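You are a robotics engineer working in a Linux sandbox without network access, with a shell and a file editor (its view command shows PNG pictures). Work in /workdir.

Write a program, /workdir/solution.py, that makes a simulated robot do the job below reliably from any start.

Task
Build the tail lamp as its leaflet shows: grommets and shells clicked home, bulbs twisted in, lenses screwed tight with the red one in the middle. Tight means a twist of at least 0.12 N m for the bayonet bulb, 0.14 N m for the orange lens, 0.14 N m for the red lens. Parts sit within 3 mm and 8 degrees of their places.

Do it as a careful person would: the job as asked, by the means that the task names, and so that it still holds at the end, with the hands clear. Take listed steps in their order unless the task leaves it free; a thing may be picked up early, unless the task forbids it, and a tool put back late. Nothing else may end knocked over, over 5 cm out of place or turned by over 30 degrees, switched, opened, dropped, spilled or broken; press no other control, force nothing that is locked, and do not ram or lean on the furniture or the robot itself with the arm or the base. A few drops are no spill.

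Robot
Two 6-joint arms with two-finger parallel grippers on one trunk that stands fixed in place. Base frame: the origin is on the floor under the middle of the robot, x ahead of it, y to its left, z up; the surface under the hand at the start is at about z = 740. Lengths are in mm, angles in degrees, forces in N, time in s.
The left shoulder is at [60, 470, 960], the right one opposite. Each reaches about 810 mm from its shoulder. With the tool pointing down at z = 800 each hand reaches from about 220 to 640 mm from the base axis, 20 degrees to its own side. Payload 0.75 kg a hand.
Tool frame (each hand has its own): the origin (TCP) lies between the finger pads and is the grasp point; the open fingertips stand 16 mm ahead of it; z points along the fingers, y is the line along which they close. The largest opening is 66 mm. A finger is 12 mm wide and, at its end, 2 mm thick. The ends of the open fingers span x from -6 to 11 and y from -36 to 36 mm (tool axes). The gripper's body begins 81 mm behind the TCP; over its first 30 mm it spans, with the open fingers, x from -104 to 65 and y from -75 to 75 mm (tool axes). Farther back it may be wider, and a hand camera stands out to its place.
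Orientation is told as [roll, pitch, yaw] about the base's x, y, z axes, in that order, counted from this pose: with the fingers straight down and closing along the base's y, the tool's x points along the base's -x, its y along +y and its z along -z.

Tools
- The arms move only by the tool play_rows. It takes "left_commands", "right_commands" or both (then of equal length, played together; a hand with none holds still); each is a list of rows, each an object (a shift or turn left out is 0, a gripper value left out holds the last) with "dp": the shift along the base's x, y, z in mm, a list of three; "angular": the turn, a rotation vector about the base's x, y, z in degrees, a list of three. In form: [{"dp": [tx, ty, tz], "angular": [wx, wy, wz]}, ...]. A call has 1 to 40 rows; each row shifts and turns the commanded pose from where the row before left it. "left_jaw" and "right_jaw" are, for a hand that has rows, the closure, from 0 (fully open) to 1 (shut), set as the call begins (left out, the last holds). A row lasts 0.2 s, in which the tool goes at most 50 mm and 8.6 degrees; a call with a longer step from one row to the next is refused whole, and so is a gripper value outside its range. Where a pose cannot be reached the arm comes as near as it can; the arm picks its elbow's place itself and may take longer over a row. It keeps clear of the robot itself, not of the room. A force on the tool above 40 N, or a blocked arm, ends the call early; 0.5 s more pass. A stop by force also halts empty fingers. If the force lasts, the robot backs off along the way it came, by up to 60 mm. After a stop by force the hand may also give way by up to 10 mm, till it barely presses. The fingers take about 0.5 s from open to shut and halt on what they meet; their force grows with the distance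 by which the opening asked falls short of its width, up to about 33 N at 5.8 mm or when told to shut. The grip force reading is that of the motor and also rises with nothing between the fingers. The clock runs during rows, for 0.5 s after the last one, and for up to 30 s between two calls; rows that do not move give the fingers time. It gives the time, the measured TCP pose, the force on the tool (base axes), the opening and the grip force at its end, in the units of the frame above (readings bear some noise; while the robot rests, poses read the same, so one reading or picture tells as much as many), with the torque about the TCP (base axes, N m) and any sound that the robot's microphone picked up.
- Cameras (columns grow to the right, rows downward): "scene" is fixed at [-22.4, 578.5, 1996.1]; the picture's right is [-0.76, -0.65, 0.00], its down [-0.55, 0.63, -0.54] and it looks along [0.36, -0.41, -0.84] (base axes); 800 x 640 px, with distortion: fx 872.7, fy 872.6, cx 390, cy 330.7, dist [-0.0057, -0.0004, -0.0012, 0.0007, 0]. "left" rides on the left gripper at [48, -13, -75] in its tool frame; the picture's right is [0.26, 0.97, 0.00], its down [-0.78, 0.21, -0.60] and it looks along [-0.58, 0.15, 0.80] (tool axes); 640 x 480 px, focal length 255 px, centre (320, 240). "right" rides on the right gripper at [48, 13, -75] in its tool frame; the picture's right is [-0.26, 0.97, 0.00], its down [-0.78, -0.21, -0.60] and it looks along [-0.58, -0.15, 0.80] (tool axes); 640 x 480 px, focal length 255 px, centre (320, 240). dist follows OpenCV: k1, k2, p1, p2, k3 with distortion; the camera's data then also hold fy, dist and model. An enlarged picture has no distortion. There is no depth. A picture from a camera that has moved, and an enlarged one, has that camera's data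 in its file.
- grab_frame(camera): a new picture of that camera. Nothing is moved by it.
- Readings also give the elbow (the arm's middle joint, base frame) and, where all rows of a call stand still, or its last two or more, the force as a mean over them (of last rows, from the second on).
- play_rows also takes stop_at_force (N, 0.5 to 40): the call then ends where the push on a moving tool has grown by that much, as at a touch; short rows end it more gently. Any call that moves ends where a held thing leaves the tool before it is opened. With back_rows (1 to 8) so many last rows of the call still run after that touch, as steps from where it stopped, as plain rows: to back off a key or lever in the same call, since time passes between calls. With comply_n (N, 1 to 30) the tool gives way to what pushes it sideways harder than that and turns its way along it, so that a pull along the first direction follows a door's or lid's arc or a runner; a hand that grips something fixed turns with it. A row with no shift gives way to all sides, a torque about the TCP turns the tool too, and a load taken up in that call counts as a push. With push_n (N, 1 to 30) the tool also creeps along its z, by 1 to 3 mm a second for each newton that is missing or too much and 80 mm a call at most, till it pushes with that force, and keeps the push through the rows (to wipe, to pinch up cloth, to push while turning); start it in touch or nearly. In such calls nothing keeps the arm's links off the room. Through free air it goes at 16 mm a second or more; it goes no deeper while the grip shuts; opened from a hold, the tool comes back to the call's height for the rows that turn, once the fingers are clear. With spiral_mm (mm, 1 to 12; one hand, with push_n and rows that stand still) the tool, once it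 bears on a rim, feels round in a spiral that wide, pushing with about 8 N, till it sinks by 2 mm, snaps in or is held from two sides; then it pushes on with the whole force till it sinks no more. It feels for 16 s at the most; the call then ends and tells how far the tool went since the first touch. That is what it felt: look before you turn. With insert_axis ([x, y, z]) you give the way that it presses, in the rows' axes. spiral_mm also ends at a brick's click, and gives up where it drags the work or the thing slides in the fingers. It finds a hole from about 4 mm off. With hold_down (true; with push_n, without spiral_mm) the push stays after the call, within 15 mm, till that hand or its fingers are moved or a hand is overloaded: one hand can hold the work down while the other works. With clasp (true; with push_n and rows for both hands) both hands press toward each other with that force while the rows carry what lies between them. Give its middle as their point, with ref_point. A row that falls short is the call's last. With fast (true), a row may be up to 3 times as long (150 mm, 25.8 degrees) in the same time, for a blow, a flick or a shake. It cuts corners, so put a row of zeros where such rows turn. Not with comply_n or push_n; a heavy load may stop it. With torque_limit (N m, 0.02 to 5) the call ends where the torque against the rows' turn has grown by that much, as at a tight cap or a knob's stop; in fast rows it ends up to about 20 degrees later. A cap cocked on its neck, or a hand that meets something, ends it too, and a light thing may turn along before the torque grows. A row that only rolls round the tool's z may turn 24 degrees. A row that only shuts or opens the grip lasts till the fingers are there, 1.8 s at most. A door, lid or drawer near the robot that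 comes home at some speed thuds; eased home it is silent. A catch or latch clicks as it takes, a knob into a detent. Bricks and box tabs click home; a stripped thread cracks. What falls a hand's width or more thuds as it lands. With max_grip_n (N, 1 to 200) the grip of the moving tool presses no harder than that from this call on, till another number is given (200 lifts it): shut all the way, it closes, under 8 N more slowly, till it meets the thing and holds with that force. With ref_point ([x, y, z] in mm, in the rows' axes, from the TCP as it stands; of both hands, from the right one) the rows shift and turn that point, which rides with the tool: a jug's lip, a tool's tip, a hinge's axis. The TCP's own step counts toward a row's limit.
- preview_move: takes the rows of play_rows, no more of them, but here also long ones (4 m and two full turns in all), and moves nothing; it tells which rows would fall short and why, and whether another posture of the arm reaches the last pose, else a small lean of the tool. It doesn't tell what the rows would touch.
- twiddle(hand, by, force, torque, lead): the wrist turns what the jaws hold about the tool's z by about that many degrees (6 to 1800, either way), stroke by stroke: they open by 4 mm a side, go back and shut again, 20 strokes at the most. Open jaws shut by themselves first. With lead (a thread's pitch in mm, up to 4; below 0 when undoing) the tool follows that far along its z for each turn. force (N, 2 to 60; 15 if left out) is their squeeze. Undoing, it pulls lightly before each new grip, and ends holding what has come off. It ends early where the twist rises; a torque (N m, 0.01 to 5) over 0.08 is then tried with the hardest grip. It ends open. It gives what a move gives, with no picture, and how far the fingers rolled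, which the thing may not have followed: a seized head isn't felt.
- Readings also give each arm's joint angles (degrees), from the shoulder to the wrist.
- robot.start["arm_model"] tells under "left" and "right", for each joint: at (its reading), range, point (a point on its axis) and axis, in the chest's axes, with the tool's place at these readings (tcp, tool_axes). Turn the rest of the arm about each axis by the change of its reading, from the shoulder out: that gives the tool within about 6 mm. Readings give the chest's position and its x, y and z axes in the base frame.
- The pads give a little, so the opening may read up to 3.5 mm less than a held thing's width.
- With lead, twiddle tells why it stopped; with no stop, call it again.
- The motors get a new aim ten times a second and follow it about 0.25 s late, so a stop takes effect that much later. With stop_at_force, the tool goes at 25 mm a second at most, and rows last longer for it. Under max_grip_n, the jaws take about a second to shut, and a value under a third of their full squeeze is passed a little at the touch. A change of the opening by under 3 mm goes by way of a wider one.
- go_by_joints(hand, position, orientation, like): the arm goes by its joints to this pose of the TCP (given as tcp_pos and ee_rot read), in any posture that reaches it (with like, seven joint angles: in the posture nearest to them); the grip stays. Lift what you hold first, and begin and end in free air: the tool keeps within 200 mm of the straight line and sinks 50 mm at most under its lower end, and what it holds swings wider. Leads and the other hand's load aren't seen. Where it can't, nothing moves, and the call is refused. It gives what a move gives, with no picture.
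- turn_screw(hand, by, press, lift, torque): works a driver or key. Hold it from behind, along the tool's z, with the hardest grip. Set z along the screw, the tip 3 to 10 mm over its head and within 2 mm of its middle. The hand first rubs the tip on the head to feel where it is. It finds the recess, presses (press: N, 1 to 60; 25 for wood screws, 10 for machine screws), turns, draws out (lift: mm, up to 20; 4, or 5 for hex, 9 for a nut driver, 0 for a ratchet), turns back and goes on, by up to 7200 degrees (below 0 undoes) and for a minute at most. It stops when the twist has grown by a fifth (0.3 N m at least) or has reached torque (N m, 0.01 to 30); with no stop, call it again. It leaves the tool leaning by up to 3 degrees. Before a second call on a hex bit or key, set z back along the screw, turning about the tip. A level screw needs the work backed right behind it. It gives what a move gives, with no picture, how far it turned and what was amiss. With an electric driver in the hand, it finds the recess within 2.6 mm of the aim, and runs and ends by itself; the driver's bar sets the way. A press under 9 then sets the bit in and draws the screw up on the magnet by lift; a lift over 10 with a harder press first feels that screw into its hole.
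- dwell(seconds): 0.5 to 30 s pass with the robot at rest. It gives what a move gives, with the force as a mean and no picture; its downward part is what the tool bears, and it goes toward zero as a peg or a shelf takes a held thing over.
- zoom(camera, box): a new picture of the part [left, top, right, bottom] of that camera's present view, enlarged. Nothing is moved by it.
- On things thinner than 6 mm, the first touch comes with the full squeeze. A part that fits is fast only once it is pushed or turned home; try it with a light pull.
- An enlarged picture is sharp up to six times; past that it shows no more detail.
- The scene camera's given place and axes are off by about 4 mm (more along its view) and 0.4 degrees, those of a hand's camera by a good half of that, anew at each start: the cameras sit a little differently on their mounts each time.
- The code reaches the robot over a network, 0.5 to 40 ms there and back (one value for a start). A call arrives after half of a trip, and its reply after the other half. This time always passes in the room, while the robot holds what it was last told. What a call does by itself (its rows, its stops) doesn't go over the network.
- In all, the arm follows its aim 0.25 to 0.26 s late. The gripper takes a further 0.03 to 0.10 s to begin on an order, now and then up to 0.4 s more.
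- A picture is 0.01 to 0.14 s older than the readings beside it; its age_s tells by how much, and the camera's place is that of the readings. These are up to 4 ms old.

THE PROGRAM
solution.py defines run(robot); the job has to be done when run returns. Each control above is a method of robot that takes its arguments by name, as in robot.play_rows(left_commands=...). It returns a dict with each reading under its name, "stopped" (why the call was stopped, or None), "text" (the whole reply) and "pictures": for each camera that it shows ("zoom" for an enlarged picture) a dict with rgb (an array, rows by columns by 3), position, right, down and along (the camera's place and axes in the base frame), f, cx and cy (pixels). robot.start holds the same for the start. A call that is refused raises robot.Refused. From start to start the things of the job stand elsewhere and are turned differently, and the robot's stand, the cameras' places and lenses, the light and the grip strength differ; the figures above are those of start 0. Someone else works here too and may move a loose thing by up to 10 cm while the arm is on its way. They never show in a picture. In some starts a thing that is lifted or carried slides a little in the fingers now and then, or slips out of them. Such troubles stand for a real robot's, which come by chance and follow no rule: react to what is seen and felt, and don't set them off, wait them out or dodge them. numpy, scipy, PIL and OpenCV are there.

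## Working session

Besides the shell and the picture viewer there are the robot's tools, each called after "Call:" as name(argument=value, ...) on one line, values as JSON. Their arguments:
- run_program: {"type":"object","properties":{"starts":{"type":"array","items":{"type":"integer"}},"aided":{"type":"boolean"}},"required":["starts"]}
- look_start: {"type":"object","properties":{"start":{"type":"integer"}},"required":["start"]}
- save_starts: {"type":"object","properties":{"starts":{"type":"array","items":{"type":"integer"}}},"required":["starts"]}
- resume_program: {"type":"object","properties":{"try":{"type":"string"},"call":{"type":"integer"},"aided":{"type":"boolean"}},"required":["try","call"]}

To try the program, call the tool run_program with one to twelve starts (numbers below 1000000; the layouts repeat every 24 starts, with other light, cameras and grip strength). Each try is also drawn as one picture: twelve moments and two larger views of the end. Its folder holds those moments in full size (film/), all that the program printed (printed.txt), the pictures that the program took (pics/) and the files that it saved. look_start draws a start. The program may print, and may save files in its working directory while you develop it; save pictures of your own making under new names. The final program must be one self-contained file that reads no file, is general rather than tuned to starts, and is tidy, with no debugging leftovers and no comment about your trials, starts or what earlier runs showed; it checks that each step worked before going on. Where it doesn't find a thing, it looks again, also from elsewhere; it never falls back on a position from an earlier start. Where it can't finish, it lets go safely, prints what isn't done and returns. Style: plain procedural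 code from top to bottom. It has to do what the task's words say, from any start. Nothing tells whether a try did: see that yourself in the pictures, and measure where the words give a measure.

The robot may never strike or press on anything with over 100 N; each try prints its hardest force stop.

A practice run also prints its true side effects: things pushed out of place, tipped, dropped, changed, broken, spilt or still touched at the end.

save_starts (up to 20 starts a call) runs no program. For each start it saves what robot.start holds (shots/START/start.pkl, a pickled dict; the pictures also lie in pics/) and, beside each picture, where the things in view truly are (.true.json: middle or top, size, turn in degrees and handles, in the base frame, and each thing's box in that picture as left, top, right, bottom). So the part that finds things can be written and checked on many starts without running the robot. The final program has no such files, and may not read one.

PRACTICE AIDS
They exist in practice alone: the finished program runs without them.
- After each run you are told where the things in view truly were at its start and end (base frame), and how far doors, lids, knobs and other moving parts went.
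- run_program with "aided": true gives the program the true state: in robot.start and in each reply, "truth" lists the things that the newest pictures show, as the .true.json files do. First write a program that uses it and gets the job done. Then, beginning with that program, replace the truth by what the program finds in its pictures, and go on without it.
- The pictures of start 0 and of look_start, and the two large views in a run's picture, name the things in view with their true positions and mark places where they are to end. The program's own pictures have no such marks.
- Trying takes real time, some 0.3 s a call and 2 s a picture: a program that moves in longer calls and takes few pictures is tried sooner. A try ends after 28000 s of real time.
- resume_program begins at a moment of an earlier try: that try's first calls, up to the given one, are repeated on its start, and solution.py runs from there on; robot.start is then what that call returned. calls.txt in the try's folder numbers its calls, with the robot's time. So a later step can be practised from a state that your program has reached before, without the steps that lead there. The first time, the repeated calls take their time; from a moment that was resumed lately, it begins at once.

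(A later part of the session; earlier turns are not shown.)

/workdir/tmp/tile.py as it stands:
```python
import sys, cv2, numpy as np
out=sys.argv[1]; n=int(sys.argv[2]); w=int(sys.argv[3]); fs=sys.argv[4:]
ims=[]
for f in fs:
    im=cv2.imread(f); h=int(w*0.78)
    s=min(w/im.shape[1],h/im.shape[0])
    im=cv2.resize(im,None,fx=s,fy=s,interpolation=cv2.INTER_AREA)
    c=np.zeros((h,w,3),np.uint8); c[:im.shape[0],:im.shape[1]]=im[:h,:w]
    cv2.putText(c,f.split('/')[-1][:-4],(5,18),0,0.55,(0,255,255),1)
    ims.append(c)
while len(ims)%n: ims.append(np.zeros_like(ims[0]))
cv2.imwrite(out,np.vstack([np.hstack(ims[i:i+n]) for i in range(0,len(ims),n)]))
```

View /workdir/tmp/a.png

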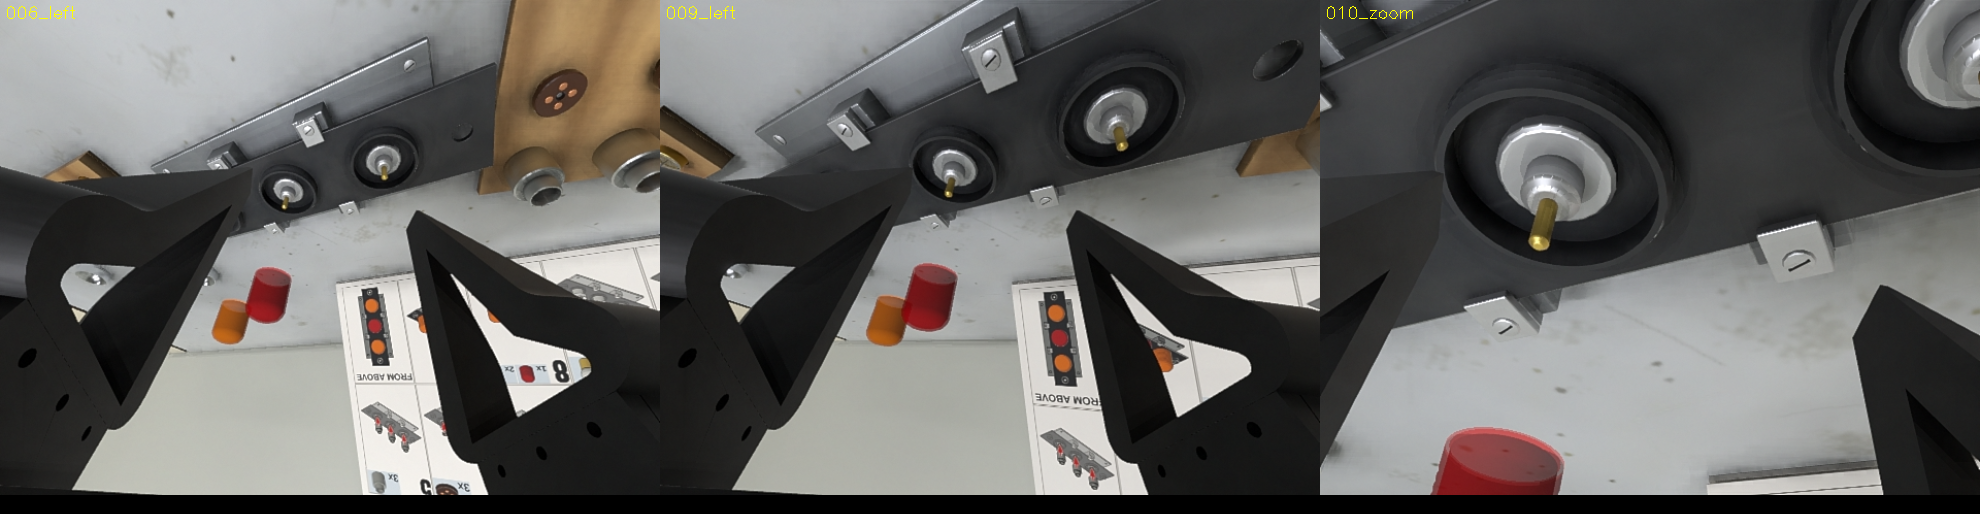

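```bash
cd /workdir; cat > tmp/kin.py <<'E'
import numpy as np
from scipy.spatial.transform import Rotation as Ro
SIDE={'left':-1.,'right':1.}
R0=np.diag([-1.,1,-1])
def rz(a):
    c,s=np.cos(np.radians(a)),np.sin(np.radians(a)); return np.array([[c,-s,0],[s,c,0],[0,0,1.]])
def ry(a):
    c,s=np.cos(np.radians(a)),np.sin(np.radians(a)); return np.array([[c,0,s],[0,1.,0],[-s,0,c]])
def rot(r): return Ro.from_euler('xyz',r,degrees=True).as_matrix()@R0
def tool(az,tilt): return rz(az)@ry(-tilt)@R0
UP=np.array([59.55,0,300.]); FORE=300.; HAND=199.74
def shoulder(h): return np.array([60,-470*SIDE[h],960.])
def fk(h,q):
    s=SIDE[h]; A=rz(s*q[0])@ry(q[1]); B=A@ry(q[2]); R=B@rz(s*q[3])@ry(q[4])@rz(s*q[5])
    return shoulder(h)+A@UP+B[:,2]*FORE+R[:,2]*HAND,R
def ik(h,p,R):
    s=SIDE[h]; w=np.array(p)-R[:,2]*HAND-shoulder(h)
    az=np.degrees(np.arctan2(w[1],w[0])); r=np.hypot(w[0],w[1]); D=np.linalg.norm(w); L=np.linalg.norm(UP)
    o=np.degrees(np.arctan2(UP[0],UP[2]))
    bend=np.degrees(np.arccos(np.clip((D*D-L*L-FORE**2)/(2*L*FORE),-1,1)))
    q2=np.degrees(np.arctan2(r,w[2]))-np.degrees(np.arctan2(FORE*np.sin(np.radians(bend)),L+FORE*np.cos(np.radians(bend))))-o
    q3=bend+o
    M=(rz(az)@ry(q2+q3)).T@R
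    q5=np.degrees(np.arccos(np.clip(M[2,2],-1,1)))
    q4=np.degrees(np.arctan2(M[1,2],M[0,2])); q6=np.degrees(np.arctan2(M[2,1],-M[2,0]))
    return np.array([s*az,q2,q3,s*q4,q5,s*q6])
E
cat > tmp/head.py <<'E'
import cv2, time, pickle
E
cat tmp/kin.py tmp/head.py > solution.py; cat >> solution.py <<'E'
np.set_printoptions(precision=2,suppress=True,linewidth=200)
def run(robot):
    cmd={h:[np.array(robot.start[h+'_tcp_pos']),rot(robot.start[h+'_ee_rot'])] for h in ('left','right')}
    log=[]
    def show(h,r,tag=''):
        qc=ik(h,*cmd[h]); q=ik(h,r[h+'_tcp_pos'],rot(r[h+'_ee_rot']))
        log.append((h,tag,r['time'],qc,q,np.array(r[h+'_joint angles']),r[h+'_contact_force'],r[h+'_moment']))
        print(tag,r['time'],q,'e',q-qc,'rd',np.array(r[h+'_joint angles'])[[0,1,3,4,5,6]]-q,r['stopped'])
    def go(h,p,R,tag='',hold=0,v=30,**k):
        dp=np.array(p)-cmd[h][0]; w=Ro.from_matrix(R@cmd[h][1].T).as_rotvec(degrees=True)
        n=int(max(np.linalg.norm(dp)/v,np.linalg.norm(w)/(v/5)))+1
        r=robot.play_rows(**{h+'_commands':[dict(dp=(dp/n).tolist(),angular=(w/n).tolist())]*n+[{}]*hold},**k)
        cmd[h]=[np.array(p,float),R]
        show(h,r,tag)
        return r
    t0=time.time()
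    for h,pose in (('left',([490,60,870],tool(-43,20))),('left',([420,300,870],tool(-25,0))),('right',([490,-60,870],tool(43,20)))):
        go(h,*pose)
        q0=ik(h,*pose)
        for sg in (1,-1):
            go(h,*fk(h,q0-sg*2*np.array([1,1,-1,1,1,1])),tag='pre')
            for i in range(10):
                go(h,*fk(h,q0-sg*(2-0.3*(i+1))*np.array([1,1,-1,1,1,1])),tag='step')
            for t in (0.5,1,2,4,8):
                show(h,robot.dwell(seconds=t),'dwell')
    print(time.time()-t0)
    pickle.dump(log,open('log.pkl','wb'))
E
```

```text
(no output)
```

Call:
run_program(starts=[4])

```text
start 4: the program ran to its end; ended at 166 s after 99 calls; force stops 0; side effects: none; picture: runs/006_start4/film.png
truly, at the start (base frame, mm): coil spring middle [454.0, 343.0, 755.0], turned -98.0 degrees; brown rivet disc middle [511.0, 334.0, 759.0], turned -98.0 degrees; chrome reflector middle [604.0, -199.0, 747.0], turned -108.0 degrees; coil spring middle [446.0, 283.0, 755.0], turned -28.0 degrees; brown rivet disc middle [503.0, 275.0, 759.0], turned -73.0 degrees; chrome reflector middle [518.0, -198.0, 747.0], turned -81.0 degrees; coil spring middle [437.0, 224.0, 755.0], turned 42.0 degrees; brown rivet disc middle [495.0, 216.0, 759.0], turned -48.0 degrees; chrome reflector middle [548.0, -381.0, 747.0], turned -77.0 degrees; holder shell middle [569.0, 326.0, 767.0], turned -98.0 degrees; bayonet bulb middle [427.0, -163.0, 762.0], turned -90.0 degrees; orange lens middle [719.0, -231.0, 774.0], turned -68.0 degrees; holder shell middle [560.0, 267.0, 767.0], turned -98.0 degrees; bayonet bulb middle [427.0, -208.0, 762.0], turned -90.0 degrees; red lens middle [651.0, -103.0, 774.0], turned -120.0 degrees; holder shell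 middle [552.0, 207.0, 767.0], turned -98.0 degrees
truly, at the end (base frame, mm): coil spring middle [454.0, 343.0, 755.0], turned -98.0 degrees; brown rivet disc middle [511.0, 334.0, 759.0], turned -98.0 degrees; chrome reflector middle [604.0, -199.0, 747.0], turned -108.0 degrees; coil spring middle [446.0, 283.0, 755.0], turned -28.0 degrees; brown rivet disc middle [503.0, 275.0, 759.0], turned -73.0 degrees; chrome reflector middle [518.0, -198.0, 747.0], turned -81.0 degrees; coil spring middle [437.0, 224.0, 755.0], turned 42.0 degrees; brown rivet disc middle [495.0, 216.0, 759.0], turned -48.0 degrees; holder shell middle [569.0, 326.0, 767.0], turned -98.0 degrees; bayonet bulb middle [427.0, -163.0, 762.0], turned -90.0 degrees; orange lens middle [719.0, -231.0, 774.0], turned -68.0 degrees; holder shell middle [560.0, 267.0, 767.0], turned -98.0 degrees; bayonet bulb middle [427.0, -208.0, 762.0], turned -90.0 degrees; red lens middle [651.0, -103.0, 774.0], turned -120.0 degrees; holder shell middle [552.0, 207.0, 767.0], turned -98.0 degrees; bayonet bulb middle [427.0, -253.0, 762.0], turned -90.0 degrees
rd [-0.01  0.02  0.03 -0.    0.1   0.02] None
dwell 130.5 [44.14 41.13 67.17  1.9  53.26  0.61] e [-0.58 -0.39  0.9   1.21  0.05 -1.26] rd [-0.04 -0.03 -0.07  0.    0.14 -0.01] None
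dwell 139.1 [44.2  41.15 67.24  1.87 53.17  0.69] e [-0.51 -0.37  0.97  1.18 -0.04 -1.18] rd [-0.    0.05 -0.14  0.03  0.13 -0.09] None
pre 139.8 [45.1  41.86 66.68  3.05 54.06  1.17] e [-0.61 -0.66  1.4   1.37 -0.15 -1.69] rd [-0.    0.04 -0.08  0.05  0.04 -0.07] None
step 140.6 [45.07 41.93 66.39  2.87 54.36  1.46] e [-0.35 -0.29  0.81  1.48  0.45 -1.11] rd [ 0.03 -0.03  0.01 -0.07 -0.06  0.04] None
step 141.3 [44.76 41.89 66.5   2.84 53.6   1.13] e [-0.36 -0.02  0.63  1.75 -0.01 -1.13] rd [ 0.04  0.01 -0.1  -0.04  0.1  -0.03] None
step 142.0 [44.49 41.88 66.6   2.36 53.55  1.07] e [-0.32  0.26  0.42  1.57  0.24 -0.9 ] rd [ 0.01  0.02 -0.1  -0.06  0.15 -0.07] None
step 142.8 [44.26 41.94 66.78  1.94 53.34  0.52] e [-0.26  0.62  0.3   1.45  0.33 -1.15] rd [ 0.04 -0.04  0.02 -0.04  0.06 -0.02] None
step 143.6 [43.86 41.92 66.83  1.89 53.32  0.07] e [-0.36  0.9   0.06  1.7   0.62 -1.3 ] rd [ 0.04 -0.02 -0.03  0.01  0.08 -0.07] None
step 144.4 [43.64 41.89 67.36  1.68 52.73 -0.22] e [-0.28  1.18  0.29  1.8   0.32 -1.29] rd [-0.04  0.01 -0.06  0.02  0.07 -0.08] None
step 145.1 [43.37 41.86 67.38  1.11 52.76 -0.32] e [-0.24  1.44  0.01  1.52  0.65 -1.08] rd [ 0.03  0.04 -0.08 -0.01  0.04  0.02] None
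step 145.8 [42.94 41.45 67.78  1.04 52.27 -0.7 ] e [-0.38  1.34  0.1   1.75  0.46 -1.16] rd [-0.04 -0.05  0.02  0.06  0.03 -0.  ] None
step 146.6 [42.81 40.93 68.54  0.41 51.54 -0.91] e [-0.2   1.11  0.56  1.42  0.03 -1.07] rd [-0.01  0.07 -0.04 -0.01  0.06  0.01] None
step 147.3 [42.41 40.94 68.57  0.45 51.5  -1.31] e [-0.31  1.42  0.29  1.76  0.29 -1.18] rd [-0.01 -0.04 -0.07 -0.05  0.1   0.11] None
dwell 148.4 [42.43 40.91 68.55  0.32 51.54 -1.2 ] e [-0.28  1.39  0.27  1.63  0.33 -1.07] rd [-0.03 -0.01 -0.05  0.08  0.06 -0.1 ] None
dwell 149.9 [42.43 40.86 68.5   0.32 51.64 -1.2 ] e [-0.28  1.34  0.23  1.63  0.43 -1.07] rd [-0.03 -0.06 -0.    0.08 -0.04 -0.1 ] None
dwell 152.4 [42.43 40.77 68.57  0.32 51.56 -1.21] e [-0.29  1.25  0.3   1.63  0.35 -1.08] rd [-0.03  0.03  0.03  0.08  0.04 -0.09] None
dwell 157.0 [42.42 40.61 68.65  0.33 51.54 -1.23] e [-0.3   1.09  0.38  1.64  0.33 -1.09] rd [-0.02 -0.01 -0.05  0.07  0.06 -0.07] None
dwell 165.5 [42.39 40.45 68.61  0.34 51.65 -1.26] e [-0.33  0.93  0.33  1.65  0.44 -1.13] rd [ 0.01  0.05 -0.01 -0.04  0.05 -0.04] None
112.7980751991272
```

```bash
cd /workdir; head -75 runs/006_start4/printed.txt | sed 's/ None//'
```

```text
 2.2 [43.43 40.03 68.36  0.37 52.41  0.37] e [-0.29 -0.49  1.08  0.68  0.21 -0.5 ] rd [-0.03  0.07 -0.06  0.13  0.09 -0.17]
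pre 2.9 [41.51 39.94 69.62 -1.18 50.19 -1.68] e [-0.21  1.42  0.34  1.14 -0.02 -0.55] rd [-0.01 -0.04 -0.02 -0.02  0.01 -0.12]
step 3.7 [41.68 39.86 69.68 -1.35 50.51 -1.51] e [-0.33  1.04  0.71  0.66  0.   -0.67] rd [ 0.02 -0.06  0.12  0.05 -0.01 -0.09]
step 4.4 [41.87 39.79 69.73 -1.   50.35 -1.37] e [-0.45  0.67  1.05  0.72 -0.46 -0.83] rd [-0.07  0.01 -0.03 -0.    0.15 -0.13]
step 5.1 [42.21 39.82 69.48 -0.67 50.69 -1.17] e [-0.41  0.4   1.1   0.74 -0.42 -0.93] rd [-0.01 -0.02  0.02 -0.03  0.01 -0.03]
step 5.9 [42.41 39.83 68.78 -0.12 51.48 -1.04] e [-0.51  0.11  0.71  0.99  0.08 -1.11] rd [-0.01 -0.03  0.12  0.02 -0.08 -0.06]
step 6.6 [42.93 39.79 68.71 -0.09 51.39 -0.57] e [-0.29 -0.23  0.94  0.72 -0.32 -0.94] rd [-0.03  0.01 -0.01 -0.01  0.11 -0.03]
step 7.4 [43.05 39.98 68.45  0.49 51.77 -0.54] e [-0.47 -0.33  0.98  1.   -0.24 -1.2 ] rd [ 0.05 -0.08  0.05  0.01 -0.07 -0.06]
step 8.1 [43.52 40.21 68.33  0.5  51.86 -0.  ] e [-0.3  -0.41  1.16  0.71 -0.45 -0.97] rd [-0.02  0.09 -0.13  0.    0.14 -0.1 ]
step 8.8 [43.62 40.63 67.84  1.05 52.33  0.14] e [-0.5  -0.29  0.96  0.96 -0.28 -1.13] rd [-0.02  0.07 -0.14 -0.05  0.17 -0.04]
step 9.6 [44.12 40.87 67.68  1.06 52.53  0.7 ] e [-0.3  -0.35  1.11  0.67 -0.38 -0.87] rd [-0.02  0.03  0.02  0.04 -0.03  0.  ]
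step 10.3 [44.24 41.16 67.41  1.52 52.79  0.82] e [-0.48 -0.36  1.14  0.83 -0.42 -1.04] rd [-0.04 -0.06  0.09 -0.02  0.01 -0.02]
dwell 11.4 [44.26 41.17 67.39  1.51 52.8   0.85] e [-0.46 -0.34  1.11  0.82 -0.41 -1.01] rd [-0.06  0.03  0.01  0.09 -0.   -0.05]
dwell 12.9 [44.27 41.16 67.44  1.51 52.66  0.86] e [-0.45 -0.36  1.17  0.82 -0.54 -1.01] rd [ 0.03  0.04 -0.04  0.09  0.14 -0.06]
dwell 15.4 [44.29 41.16 67.45  1.5  52.65  0.88] e [-0.43 -0.36  1.18  0.81 -0.56 -0.99] rd [ 0.01  0.04 -0.15  0.1   0.15 -0.08]
dwell 20.0 [44.31 41.22 67.38  1.49 52.66  0.91] e [-0.41 -0.3   1.11  0.8  -0.55 -0.96] rd [-0.01  0.08 -0.08  0.11  0.14 -0.11]
dwell 28.5 [44.32 41.33 67.29  1.62 52.75  0.84] e [-0.4  -0.19  1.01  0.93 -0.46 -1.03] rd [-0.02  0.07 -0.09 -0.02  0.05 -0.04]
pre 29.2 [45.48 42.09 66.61  2.34 53.57  2.12] e [-0.24 -0.43  1.34  0.65 -0.64 -0.74] rd [ 0.02  0.01 -0.11 -0.04  0.13 -0.02]
step 30.0 [45.31 42.1  66.55  2.35 53.54  1.76] e [-0.1  -0.12  0.98  0.96 -0.37 -0.8 ] rd [-0.01  0.1  -0.15 -0.05  0.16  0.04]
step 30.7 [44.97 42.17 66.39  2.23 53.65  1.51] e [-0.15  0.25  0.52  1.14  0.04 -0.76] rd [ 0.03  0.03  0.01 -0.03  0.05 -0.01]
step 31.6 [44.8  42.21 66.95  1.58 52.89  1.33] e [-0.02  0.59  0.77  0.79 -0.42 -0.64] rd [ 0.   -0.01  0.05  0.02  0.01 -0.13]
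step 32.3 [44.4  42.16 67.01  1.61 52.88  0.93] e [-0.12  0.84  0.54  1.12 -0.13 -0.73] rd [-0.    0.04 -0.01 -0.01  0.02 -0.03]
step 33.0 [44.16 42.18 66.92  0.99 52.97  0.99] e [-0.05  1.16  0.15  0.8   0.26 -0.38] rd [-0.06  0.02 -0.02  0.11 -0.07 -0.19]
step 33.8 [43.86 42.1  67.35  0.63 52.25  0.52] e [-0.06  1.38  0.27  0.74 -0.16 -0.54] rd [-0.06  0.1  -0.15  0.07  0.15 -0.02]
step 34.5 [43.42 41.99 67.46  0.64 52.35  0.2 ] e [-0.2   1.57  0.08  1.05  0.24 -0.57] rd [-0.02  0.01 -0.06 -0.04  0.05 -0.1 ]
step 35.3 [43.18 41.54 68.15  0.35 51.51 -0.14] e [-0.13  1.42  0.47  1.06 -0.3  -0.6 ] rd [ 0.02  0.06 -0.05 -0.05  0.09  0.04]
step 36.0 [42.88 41.54 68.07  0.   51.59 -0.31] e [-0.14  1.72  0.09  1.02  0.08 -0.47] rd [ 0.02 -0.04  0.03 -0.    0.01  0.01]
step 36.8 [42.53 41.37 68.11 -0.24 51.61 -1.05] e [-0.19  1.85 -0.16  1.07  0.41 -0.92] rd [-0.03  0.03 -0.01  0.04 -0.01 -0.05]
dwell 37.8 [42.52 41.29 68.22 -0.23 51.48 -1.07] e [-0.2   1.77 -0.05  1.08  0.27 -0.94] rd [-0.02  0.11 -0.12  0.03  0.22 -0.13]
dwell 39.3 [42.49 41.31 68.08 -0.22 51.6  -1.11] e [-0.23  1.79 -0.2   1.09  0.4  -0.97] rd [ 0.01 -0.01  0.02  0.02  0.1  -0.09]
dwell 41.9 [42.49 41.24 68.06 -0.22 51.69 -1.1 ] e [-0.23  1.72 -0.21  1.09  0.48 -0.96] rd [ 0.01 -0.04  0.04  0.02  0.01 -0.1 ]
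dwell 46.4 [42.48 41.09 68.19 -0.21 51.61 -1.12] e [-0.24  1.57 -0.08  1.1   0.41 -0.98] rd [ 0.02  0.01  0.01  0.01  0.09 -0.08]
dwell 54.9 [42.44 40.83 68.37 -0.19 51.39 -1.16] e [-0.27  1.32  0.09  1.12  0.18 -1.03] rd [ 0.06 -0.03 -0.07 -0.01  0.11 -0.04]
 57.3 [ 24.91  17.42 105.31   0.7   57.98  -0.57] e [-0.37  0.5   0.02  0.7   0.19 -0.84] rd [-0.01 -0.02 -0.01 -0.    0.02 -0.03]
pre 58.0 [ 22.79  15.42 107.23  -0.89  56.3   -2.82] e [-0.49  0.5  -0.06  1.11  0.52 -1.09] rd [ 0.01 -0.02 -0.03 -0.01 -0.    0.02]
step 58.7 [ 22.92  15.39 107.29  -0.91  56.59  -2.78] e [-0.65  0.16  0.3   0.79  0.5  -1.35] rd [-0.02  0.01  0.01  0.01  0.01 -0.02]
step 59.5 [ 23.46  15.38 107.26  -0.68  56.63  -1.96] e [-0.42 -0.14  0.57  0.72  0.25 -0.84] rd [ 0.04  0.02  0.04 -0.02 -0.03  0.06]
step 60.2 [ 23.76  15.31 107.15  -0.68  56.62  -1.67] e [-0.42 -0.51  0.76  0.42 -0.06 -0.85] rd [ 0.04  0.09 -0.15 -0.02  0.18 -0.03]
step 61.0 [ 24.01  15.52 106.8   -0.33  56.87  -1.51] e [-0.47 -0.6   0.71  0.47 -0.12 -0.99] rd [-0.01 -0.02  0.1   0.03  0.03 -0.09]
step 61.7 [ 24.32  15.74 106.51  -0.11  57.35  -0.92] e [-0.46 -0.69  0.72  0.39  0.07 -0.7 ] rd [-0.02 -0.04 -0.01  0.01  0.05  0.02]
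step 62.5 [ 24.51  15.97 106.37   0.36  57.46  -0.88] e [-0.57 -0.75  0.88  0.56 -0.12 -0.96] rd [-0.01  0.03 -0.07  0.04  0.04 -0.02]
step 63.2 [ 25.1   16.28 105.95   0.35  57.76  -0.29] e [-0.28 -0.74  0.76  0.25 -0.12 -0.67] rd [ 0.    0.02 -0.05  0.05  0.04 -0.11]
step 63.9 [ 25.1   16.79 105.4    1.06  58.41  -0.06] e [-0.58 -0.54  0.51  0.66  0.22 -0.74] rd [ 0.    0.01 -0.   -0.06  0.09 -0.04]
step 64.7 [ 25.54  16.85 105.39   1.07  58.45   0.18] e [-0.44 -0.77  0.8   0.37 -0.04 -0.79] rd [-0.04  0.05  0.01 -0.07  0.05 -0.08]
step 65.4 [ 25.91  17.22 105.14   1.32  58.72   0.92] e [-0.37 -0.71  0.85  0.32 -0.07 -0.35] rd [-0.01 -0.02  0.06 -0.02  0.08 -0.02]
dwell 66.5 [ 25.93  17.21 105.12   1.56  58.75   0.92] e [-0.35 -0.72  0.83  0.56 -0.04 -0.36] rd [-0.03 -0.01 -0.02 -0.06  0.05 -0.02]
dwell 68.0 [ 25.93  17.23 105.06   1.56  58.78   0.92] e [-0.35 -0.69  0.76  0.56 -0.   -0.35] rd [-0.03 -0.03  0.04 -0.06  0.02 -0.02]
dwell 70.5 [ 25.95  17.22 105.07   1.56  58.68   0.94] e [-0.33 -0.71  0.78  0.56 -0.11 -0.34] rd [-0.05  0.08 -0.07 -0.06  0.12 -0.04]
dwell 75.0 [ 25.95  17.25 105.02   1.56  58.7    0.94] e [-0.33 -0.67  0.73  0.56 -0.09 -0.34] rd [ 0.05  0.05 -0.02 -0.06  0.1  -0.04]
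dwell 83.6 [ 25.97  17.33 104.93   1.56  58.72   0.96] e [-0.31 -0.6   0.63  0.56 -0.07 -0.32] rd [ 0.03  0.07 -0.03  0.04  0.08 -0.06]
pre 84.3 [ 26.89  18.33 103.79   2.42  60.12   1.28] e [-0.39 -0.6   0.5   0.42  0.33 -0.99] rd [ 0.01 -0.03  0.01  0.08 -0.02 -0.08]
step 85.1 [ 26.91  18.37 103.76   2.43  59.99   1.6 ] e [-0.07 -0.25  0.17  0.73  0.5  -0.38] rd [-0.01  0.03  0.04  0.07  0.01 -0.1 ]
step 85.8 [ 26.7   18.32 103.9    2.06  59.63   1.36] e [ 0.03 -0.01  0.01  0.66  0.44 -0.32] rd [-0.    0.08 -0.    0.04  0.07  0.04]
step 86.5 [ 26.32  18.35 104.58   1.95  58.82   1.11] e [-0.06  0.33  0.39  0.85 -0.07 -0.27] rd [-0.02  0.05  0.02 -0.05 -0.02 -0.01]
step 87.3 [ 25.86  18.35 104.72   1.8   58.61   0.32] e [-0.22  0.63  0.23  1.    0.02 -0.75] rd [-0.06  0.05 -0.02 -0.    0.09 -0.12]
step 88.0 [ 25.72  17.97 105.05   1.08  58.38   0.35] e [-0.06  0.54  0.26  0.58  0.09 -0.43] rd [-0.02  0.03 -0.05  0.02  0.12 -0.15]
step 88.8 [ 25.38  17.96 104.99   0.96  58.45   0.08] e [-0.1   0.83 -0.1   0.76  0.46 -0.4 ] rd [ 0.02  0.04  0.01 -0.06  0.05  0.02]
step 89.6 [ 24.93  17.51 105.52   0.94  57.89  -0.87] e [-0.25  0.68  0.13  1.04  0.2  -1.04] rd [ 0.07 -0.01 -0.02 -0.04  0.11 -0.03]
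step 90.4 [ 24.92  17.37 105.53   0.23  57.81  -0.7 ] e [ 0.04  0.84 -0.16  0.63  0.42 -0.58] rd [-0.02  0.03 -0.03 -0.03 -0.01 -0.1 ]
step 91.1 [ 24.4   16.97 105.99   0.23  57.34  -1.22] e [-0.17  0.75 -0.    0.93  0.26 -0.8 ] rd [-0.    0.03 -0.09 -0.03  0.16  0.02]
step 91.8 [ 24.18  16.59 106.28  -0.36  57.23  -1.32] e [-0.09  0.66 -0.01  0.64  0.45 -0.6 ] rd [-0.08  0.01  0.02  0.06 -0.03 -0.08]
dwell 92.9 [ 24.18  16.49 106.4   -0.48  57.1   -1.26] e [-0.1   0.57  0.11  0.52  0.31 -0.54] rd [-0.08  0.11  0.   -0.02  0.1  -0.14]
dwell 94.4 [ 24.17  16.46 106.42  -0.48  57.1   -1.27] e [-0.11  0.54  0.13  0.52  0.32 -0.55] rd [-0.07  0.04 -0.02 -0.02  0.1  -0.13]
dwell 96.9 [ 24.14  16.43 106.51  -0.48  57.04  -1.3 ] e [-0.13  0.51  0.22  0.52  0.26 -0.57] rd [-0.04  0.07 -0.11 -0.02  0.06 -0.1 ]
dwell 101.5 [ 24.14  16.38 106.53  -0.48  57.08  -1.3 ] e [-0.14  0.46  0.24  0.52  0.3  -0.58] rd [-0.04  0.02 -0.03 -0.02  0.02 -0.1 ]
dwell 110.0 [ 24.1   16.2  106.65  -0.47  56.94  -1.34] e [-0.18  0.28  0.36  0.53  0.15 -0.62] rd [-0.   -0.   -0.05 -0.03  0.16  0.04]
 112.7 [43.39 39.64 68.78  0.93 52.88 -0.1 ] e [-0.33 -0.88  1.51  1.24  0.67 -0.96] rd [ 0.01 -0.04  0.02 -0.03  0.02 -0.  ]
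pre 113.5 [41.3  39.67 69.   -0.52 51.19 -2.39] e [-0.41  1.15 -0.28  1.79  0.99 -1.26] rd [-0.   -0.07  0.    0.02  0.01 -0.01]
step 114.2 [41.37 39.62 69.2  -0.37 51.04 -2.52] e [-0.65  0.8   0.22  1.64  0.53 -1.69] rd [ 0.03 -0.02 -0.1  -0.03  0.16  0.02]
step 115.0 [41.86 39.61 69.17 -0.51 51.08 -1.88] e [-0.46  0.49  0.5   1.21  0.28 -1.35] rd [-0.06 -0.01 -0.07  0.11  0.12 -0.12]
step 115.7 [42.12 39.59 69.2  -0.25 51.39 -1.8 ] e [-0.5   0.17  0.83  1.16  0.28 -1.57] rd [-0.02  0.01 -0.   -0.05  0.11  0.  ]
step 116.5 [42.3  39.6  69.13  0.26 51.67 -1.29] e [-0.62 -0.12  1.06  1.37  0.26 -1.36] rd [ 0.    0.   -0.03 -0.06  0.03  0.09]
step 117.2 [42.76 39.53 69.28  0.19 51.49 -0.82] e [-0.46 -0.49  1.51  1.   -0.22 -1.18] rd [-0.06  0.07 -0.18  0.01  0.21 -0.08]
step 117.9 [42.82 39.67 68.57  1.09 52.17 -0.84] e [-0.7  -0.65  1.09  1.6   0.17 -1.51] rd [-0.02  0.03 -0.07 -0.09  0.13  0.04]
step 118.7 [43.14 39.83 68.44  1.2  52.23 -0.6 ] e [-0.67 -0.79  1.27  1.42 -0.08 -1.57] rd [-0.04 -0.03  0.06 -0.    0.07  0.  ]
```

```bash
cd /workdir; cat tmp/kin.py tmp/head.py > solution.py; cat >> solution.py <<'E'
np.set_printoptions(precision=2,suppress=True,linewidth=200)
def run(robot):
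    cmd={h:[np.array(robot.start[h+'_tcp_pos']),rot(robot.start[h+'_ee_rot'])] for h in ('left','right')}
    log=[]
    def go(h,p,R,tag='',hold=0,v=40,**k):
        dp=np.array(p)-cmd[h][0]; w=Ro.from_matrix(R@cmd[h][1].T).as_rotvec(degrees=True)
        n=int(max(np.linalg.norm(dp)/v,np.linalg.norm(w)/(v/5)))+1
        r=robot.play_rows(**{h+'_commands':[dict(dp=(dp/n).tolist(),angular=(w/n).tolist())]*n+[{}]*hold},**k)
        cmd[h]=[np.array(p,float),R]
        if r['stopped']: print(r['stopped'])
        return r
    def keep(tag,r,p,h=None):
        log.append(dict(tag=tag,h=h,r={k:v for k,v in r.items() if k!='pictures'} if r else None,pic=p))
    def az(h,p):
        d=np.array(p)-shoulder(h); return np.degrees(np.arctan2(d[1],d[0]))
    go('left',[280,450,950],tool(0,0)); go('right',[280,-450,950],tool(0,0))
    S=robot.grab_frame(camera='scene')['pictures']['scene']; keep('scene',None,S)
    def zs(tag,P,w):
        d=np.array(P)-S['position']; z=d@S['along']; u=d@S['right']/z*S['f']+S['cx']; v=d@S['down']/z*S['f']+S['cy']; w=w*S['f']/z
        try: keep(tag,None,robot.zoom(camera='scene',box=[int(u-w),int(v-w*.8),int(u+w),int(v+w*.8)])['pictures']['zoom'])
        except robot.Refused as e: print(e)
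    zs('sp',[497,15,765],180); zs('sp1',[497,80,765],100); zs('sp2',[497,-60,765],100); zs('st',[460,300,750],140); zs('ss',[400,-220,750],150)
    for h,sy in (('left',1),('right',-1)):
        for p,t,da in (([420,150,950],0,0),([400,50,900],0,0),([470,100,860],0,0),([470,100,860],0,40),([470,100,860],0,-40),([495,15,850],20,0),([495,15,830],30,0),([495,-70,840],40,0),([495,15,850],30,25),([480,250,880],0,0),([480,250,880],0,-50),([380,200,900],10,-30),([470,100,860],0,0)):
            p=[p[0],p[1]*sy,p[2]]
            r=go(h,p,tool(az(h,p)+da*sy,t),hold=1)
            keep('hand',r,robot.grab_frame(camera=h)['pictures'][h],h)
        go(h,[280,450*sy,950],tool(0,0))
    pickle.dump(log,open('log.pkl','wb'))
E
```

```text
(no output)
```

Call:
run_program(starts=[4,9,21,15])

```text
start 4: the program ran to its end; ended at 57 s after 62 calls; force stops 0; side effects: none; picture: runs/007_start4/film.png
truly, at the start (base frame, mm): coil spring middle [454.0, 343.0, 755.0], turned -98.0 degrees; brown rivet disc middle [511.0, 334.0, 759.0], turned -98.0 degrees; chrome reflector middle [604.0, -199.0, 747.0], turned -108.0 degrees; coil spring middle [446.0, 283.0, 755.0], turned -28.0 degrees; brown rivet disc middle [503.0, 275.0, 759.0], turned -73.0 degrees; chrome reflector middle [518.0, -198.0, 747.0], turned -81.0 degrees; coil spring middle [437.0, 224.0, 755.0], turned 42.0 degrees; brown rivet disc middle [495.0, 216.0, 759.0], turned -48.0 degrees; chrome reflector middle [548.0, -381.0, 747.0], turned -77.0 degrees; holder shell middle [569.0, 326.0, 767.0], turned -98.0 degrees; bayonet bulb middle [427.0, -163.0, 762.0], turned -90.0 degrees; orange lens middle [719.0, -231.0, 774.0], turned -68.0 degrees; holder shell middle [560.0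, 267.0, 767.0], turned -98.0 degrees; bayonet bulb middle [427.0, -208.0, 762.0], turned -90.0 degrees; red lens middle [651.0, -103.0, 774.0], turned -120.0 degrees; holder shell middle [552.0, 207.0, 767.0], turned -98.0 degrees
truly, at the end (base frame, mm): coil spring middle [454.0, 343.0, 755.0], turned -98.0 degrees; brown rivet disc middle [511.0, 334.0, 759.0], turned -98.0 degrees; chrome reflector middle [604.0, -199.0, 747.0], turned -108.0 degrees; coil spring middle [446.0, 283.0, 755.0], turned -28.0 degrees; brown rivet disc middle [503.0, 275.0, 759.0], turned -73.0 degrees; chrome reflector middle [518.0, -198.0, 747.0], turned -81.0 degrees; brown rivet disc middle [495.0, 216.0, 759.0], turned -48.0 degrees; chrome reflector middle [548.0, -381.0, 747.0], turned -77.0 degrees; holder shell middle [569.0, 326.0, 767.0], turned -98.0 degrees; orange lens middle [719.0, -231.0, 774.0], turned -68.0 degrees; holder shell middle [560.0, 267.0, 767.0], turned -98.0 degrees; red lens middle [651.0, -103.0, 774.0], turned -120.0 degrees; holder shell middle [552.0, 207.0, 767.0], turned -98.0 degrees; orange lens middle [654.0, -358.0, 774.0], turned -86.0 degrees; mounting grommet middle [427.0, -298.0, 758.0], turned -90.0 degrees; mounting grommet middle [426.0, -343.0, 758.0], turned -90.0 degrees

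start 9: the program ran to its end; ended at 56 s after 62 calls; force stops 0; side effects: none; picture: runs/007_start9/film.png
truly, at the start (base frame, mm): coil spring middle [419.0, 331.0, 755.0], turned -75.0 degrees; brown rivet disc middle [475.0, 346.0, 759.0], turned -75.0 degrees; chrome reflector middle [552.0, -158.0, 747.0], turned -100.0 degrees; coil spring middle [435.0, 273.0, 755.0], turned -5.0 degrees; brown rivet disc middle [491.0, 288.0, 759.0], turned -50.0 degrees; chrome reflector middle [618.0, -274.0, 747.0], turned -93.0 degrees; coil spring middle [450.0, 215.0, 755.0], turned 65.0 degrees; brown rivet disc middle [506.0, 231.0, 759.0], turned -25.0 degrees; chrome reflector middle [534.0, -314.0, 747.0], turned -82.0 degrees; holder shell middle [531.0, 361.0, 767.0], turned -75.0 degrees; bayonet bulb middle [466.0, -178.0, 762.0], turned -101.0 degrees; orange lens middle [699.0, -255.0, 774.0], turned -98.0 degrees; holder shell middle [547.0, 304.0, 767.0], turned -75.0 degrees; bayonet bulb middle [457.0, -222.0, 762.0], turned -101.0 degrees; red lens middle [619.0, -44.0, 774.0], turned -89.0 degrees; holder shell middle [562.0, 246.0, 767.0], turned -75.0 degrees
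truly, at the end (base frame, mm): coil spring middle [419.0, 331.0, 755.0], turned -75.0 degrees; brown rivet disc middle [475.0, 346.0, 759.0], turned -75.0 degrees; chrome reflector middle [552.0, -158.0, 747.0], turned -100.0 degrees; coil spring middle [435.0, 273.0, 755.0], turned -5.0 degrees; brown rivet disc middle [491.0, 288.0, 759.0], turned -50.0 degrees; chrome reflector middle [618.0, -274.0, 747.0], turned -93.0 degrees; coil spring middle [450.0, 215.0, 755.0], turned 65.0 degrees; brown rivet disc middle [506.0, 231.0, 759.0], turned -25.0 degrees; chrome reflector middle [534.0, -314.0, 747.0], turned -82.0 degrees; holder shell middle [531.0, 361.0, 767.0], turned -75.0 degrees; bayonet bulb middle [466.0, -178.0, 762.0], turned -101.0 degrees; orange lens middle [699.0, -255.0, 774.0], turned -98.0 degrees; holder shell middle [547.0, 304.0, 767.0], turned -75.0 degrees; bayonet bulb middle [457.0, -222.0, 762.0], turned -101.0 degrees; red lens middle [619.0, -44.0, 774.0], turned -89.0 degrees; holder shell middle [562.0, 246.0, 767.0], turned -75.0 degrees

start 21: the program ran to its end; ended at 56 s after 62 calls; force stops 0; side effects: none; picture: runs/007_start21/film.png
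truly, at the start (base frame, mm): coil spring middle [401.0, 349.0, 755.0], turned -88.0 degrees; brown rivet disc middle [459.0, 351.0, 759.0], turned -88.0 degrees; chrome reflector middle [609.0, -155.0, 747.0], turned -100.0 degrees; coil spring middle [403.0, 289.0, 755.0], turned -18.0 degrees; brown rivet disc middle [460.0, 291.0, 759.0], turned -63.0 degrees; chrome reflector middle [543.0, -239.0, 747.0], turned -90.0 degrees; coil spring middle [404.0, 229.0, 755.0], turned 52.0 degrees; brown rivet disc middle [462.0, 231.0, 759.0], turned -38.0 degrees; chrome reflector middle [467.0, -376.0, 747.0], turned -63.0 degrees; holder shell middle [517.0, 353.0, 767.0], turned -88.0 degrees; bayonet bulb middle [369.0, -91.0, 762.0], turned -62.0 degrees; orange lens middle [615.0, -248.0, 774.0], turned -92.0 degrees; holder shell middle [518.0, 293.0, 767.0], turned -88.0 degrees; bayonet bulb middle [391.0, -131.0, 762.0], turned -62.0 degrees; red lens middle [613.0, -67.0, 774.0], turned -111.0 degrees; holder shell middle [520.0, 233.0, 767.0], turned -88.0 degrees
truly, at the end (base frame, mm): coil spring middle [401.0, 349.0, 755.0], turned -88.0 degrees; brown rivet disc middle [459.0, 351.0, 759.0], turned -88.0 degrees; chrome reflector middle [609.0, -155.0, 747.0], turned -100.0 degrees; coil spring middle [403.0, 289.0, 755.0], turned -18.0 degrees; brown rivet disc middle [460.0, 291.0, 759.0], turned -63.0 degrees; coil spring middle [404.0, 229.0, 755.0], turned 52.0 degrees; brown rivet disc middle [462.0, 231.0, 759.0], turned -38.0 degrees; chrome reflector middle [467.0, -376.0, 747.0], turned -63.0 degrees; holder shell middle [517.0, 353.0, 767.0], turned -88.0 degrees; bayonet bulb middle [369.0, -91.0, 762.0], turned -62.0 degrees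; orange lens middle [615.0, -248.0, 774.0], turned -92.0 degrees; holder shell middle [518.0, 293.0, 767.0], turned -88.0 degrees; bayonet bulb middle [391.0, -131.0, 762.0], turned -62.0 degrees; red lens middle [613.0, -67.0, 774.0], turned -111.0 degrees; holder shell middle [520.0, 233.0, 767.0], turned -88.0 degrees; bayonet bulb middle [412.0, -170.0, 762.0], turned -62.0 degrees
661 is not a number from 0 to 640

start 15: the program ran to its end; ended at 56 s after 62 calls; force stops 0; side effects: none; picture: runs/007_start15/film.png
truly, at the start (base frame, mm): coil spring middle [337.0, 317.0, 755.0], turned -62.0 degrees; brown rivet disc middle [388.0, 344.0, 759.0], turned -62.0 degrees; chrome reflector middle [618.0, -121.0, 747.0], turned -115.0 degrees; coil spring middle [365.0, 264.0, 755.0], turned 8.0 degrees; brown rivet disc middle [416.0, 291.0, 759.0], turned -37.0 degrees; chrome reflector middle [527.0, -226.0, 747.0], turned -106.0 degrees; coil spring middle [393.0, 211.0, 755.0], turned 78.0 degrees; brown rivet disc middle [444.0, 238.0, 759.0], turned -12.0 degrees; holder shell middle [439.0, 371.0, 767.0], turned -62.0 degrees; bayonet bulb middle [287.0, -152.0, 762.0], turned -56.0 degrees; orange lens middle [636.0, -258.0, 774.0], turned -70.0 degrees; holder shell middle [467.0, 318.0, 767.0], turned -62.0 degrees; bayonet bulb middle [312.0, -190.0, 762.0], turned -56.0 degrees; red lens middle [715.0, -120.0, 774.0], turned -58.0 degrees; holder shell middle [495.0, 265.0, 767.0], turned -62.0 degrees; bayonet bulb middle [337.0, -227.0, 762.0], turned -56.0 degrees
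truly, at the end (base frame, mm): coil spring middle [337.0, 317.0, 755.0], turned -62.0 degrees; brown rivet disc middle [388.0, 344.0, 759.0], turned -62.0 degrees; chrome reflector middle [618.0, -121.0, 747.0], turned -115.0 degrees; coil spring middle [365.0, 264.0, 755.0], turned 8.0 degrees; brown rivet disc middle [416.0, 291.0, 759.0], turned -37.0 degrees; chrome reflector middle [527.0, -226.0, 747.0], turned -106.0 degrees; coil spring middle [393.0, 211.0, 755.0], turned 78.0 degrees; brown rivet disc middle [444.0, 238.0, 759.0], turned -12.0 degrees; chrome reflector middle [493.0, -310.0, 747.0], turned -63.0 degrees; holder shell middle [439.0, 371.0, 767.0], turned -62.0 degrees; bayonet bulb middle [287.0, -152.0, 762.0], turned -56.0 degrees; orange lens middle [636.0, -258.0, 774.0], turned -70.0 degrees; holder shell middle [467.0, 318.0, 767.0], turned -62.0 degrees; bayonet bulb middle [312.0, -190.0, 762.0], turned -56.0 degrees; red lens middle [715.0, -120.0, 774.0], turned -58.0 degrees; holder shell middle [495.0, 265.0, 767.0], turned -62.0 degrees
```

```bash
cd /workdir; ls runs
```

```text
003_start4
004_start14
005_start4
006_start4
007_start15
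007_start21
007_start4
007_start9
```

```bash
cd /workdir; python3 tmp/tile.py tmp/a.png 2 800 runs/007_start9/pics/00[4568]_zoom.png;  python3 tmp/tile.py tmp/b.png 2 800 runs/007_start21/pics/00[4567]_zoom.png; ls runs/007_start21/pics | grep zoom.png; python3 -c "
import pickle
for s in (4,9,15,21):
    L=pickle.load(open(f'runs/007_start{s}/log.pkl','rb')); print([l['tag'] for l in L][:7],len(L))"
```

```text
004_zoom.png
005_zoom.png
006_zoom.png
007_zoom.png
['scene', 'sp', 'sp1', 'sp2', 'st', 'ss', 'hand'] 32
['scene', 'sp', 'sp1', 'sp2', 'st', 'ss', 'hand'] 32
['scene', 'sp', 'sp1', 'sp2', 'st', 'ss', 'hand'] 32
['scene', 'sp', 'sp1', 'sp2', 'ss', 'hand', 'hand'] 31
```

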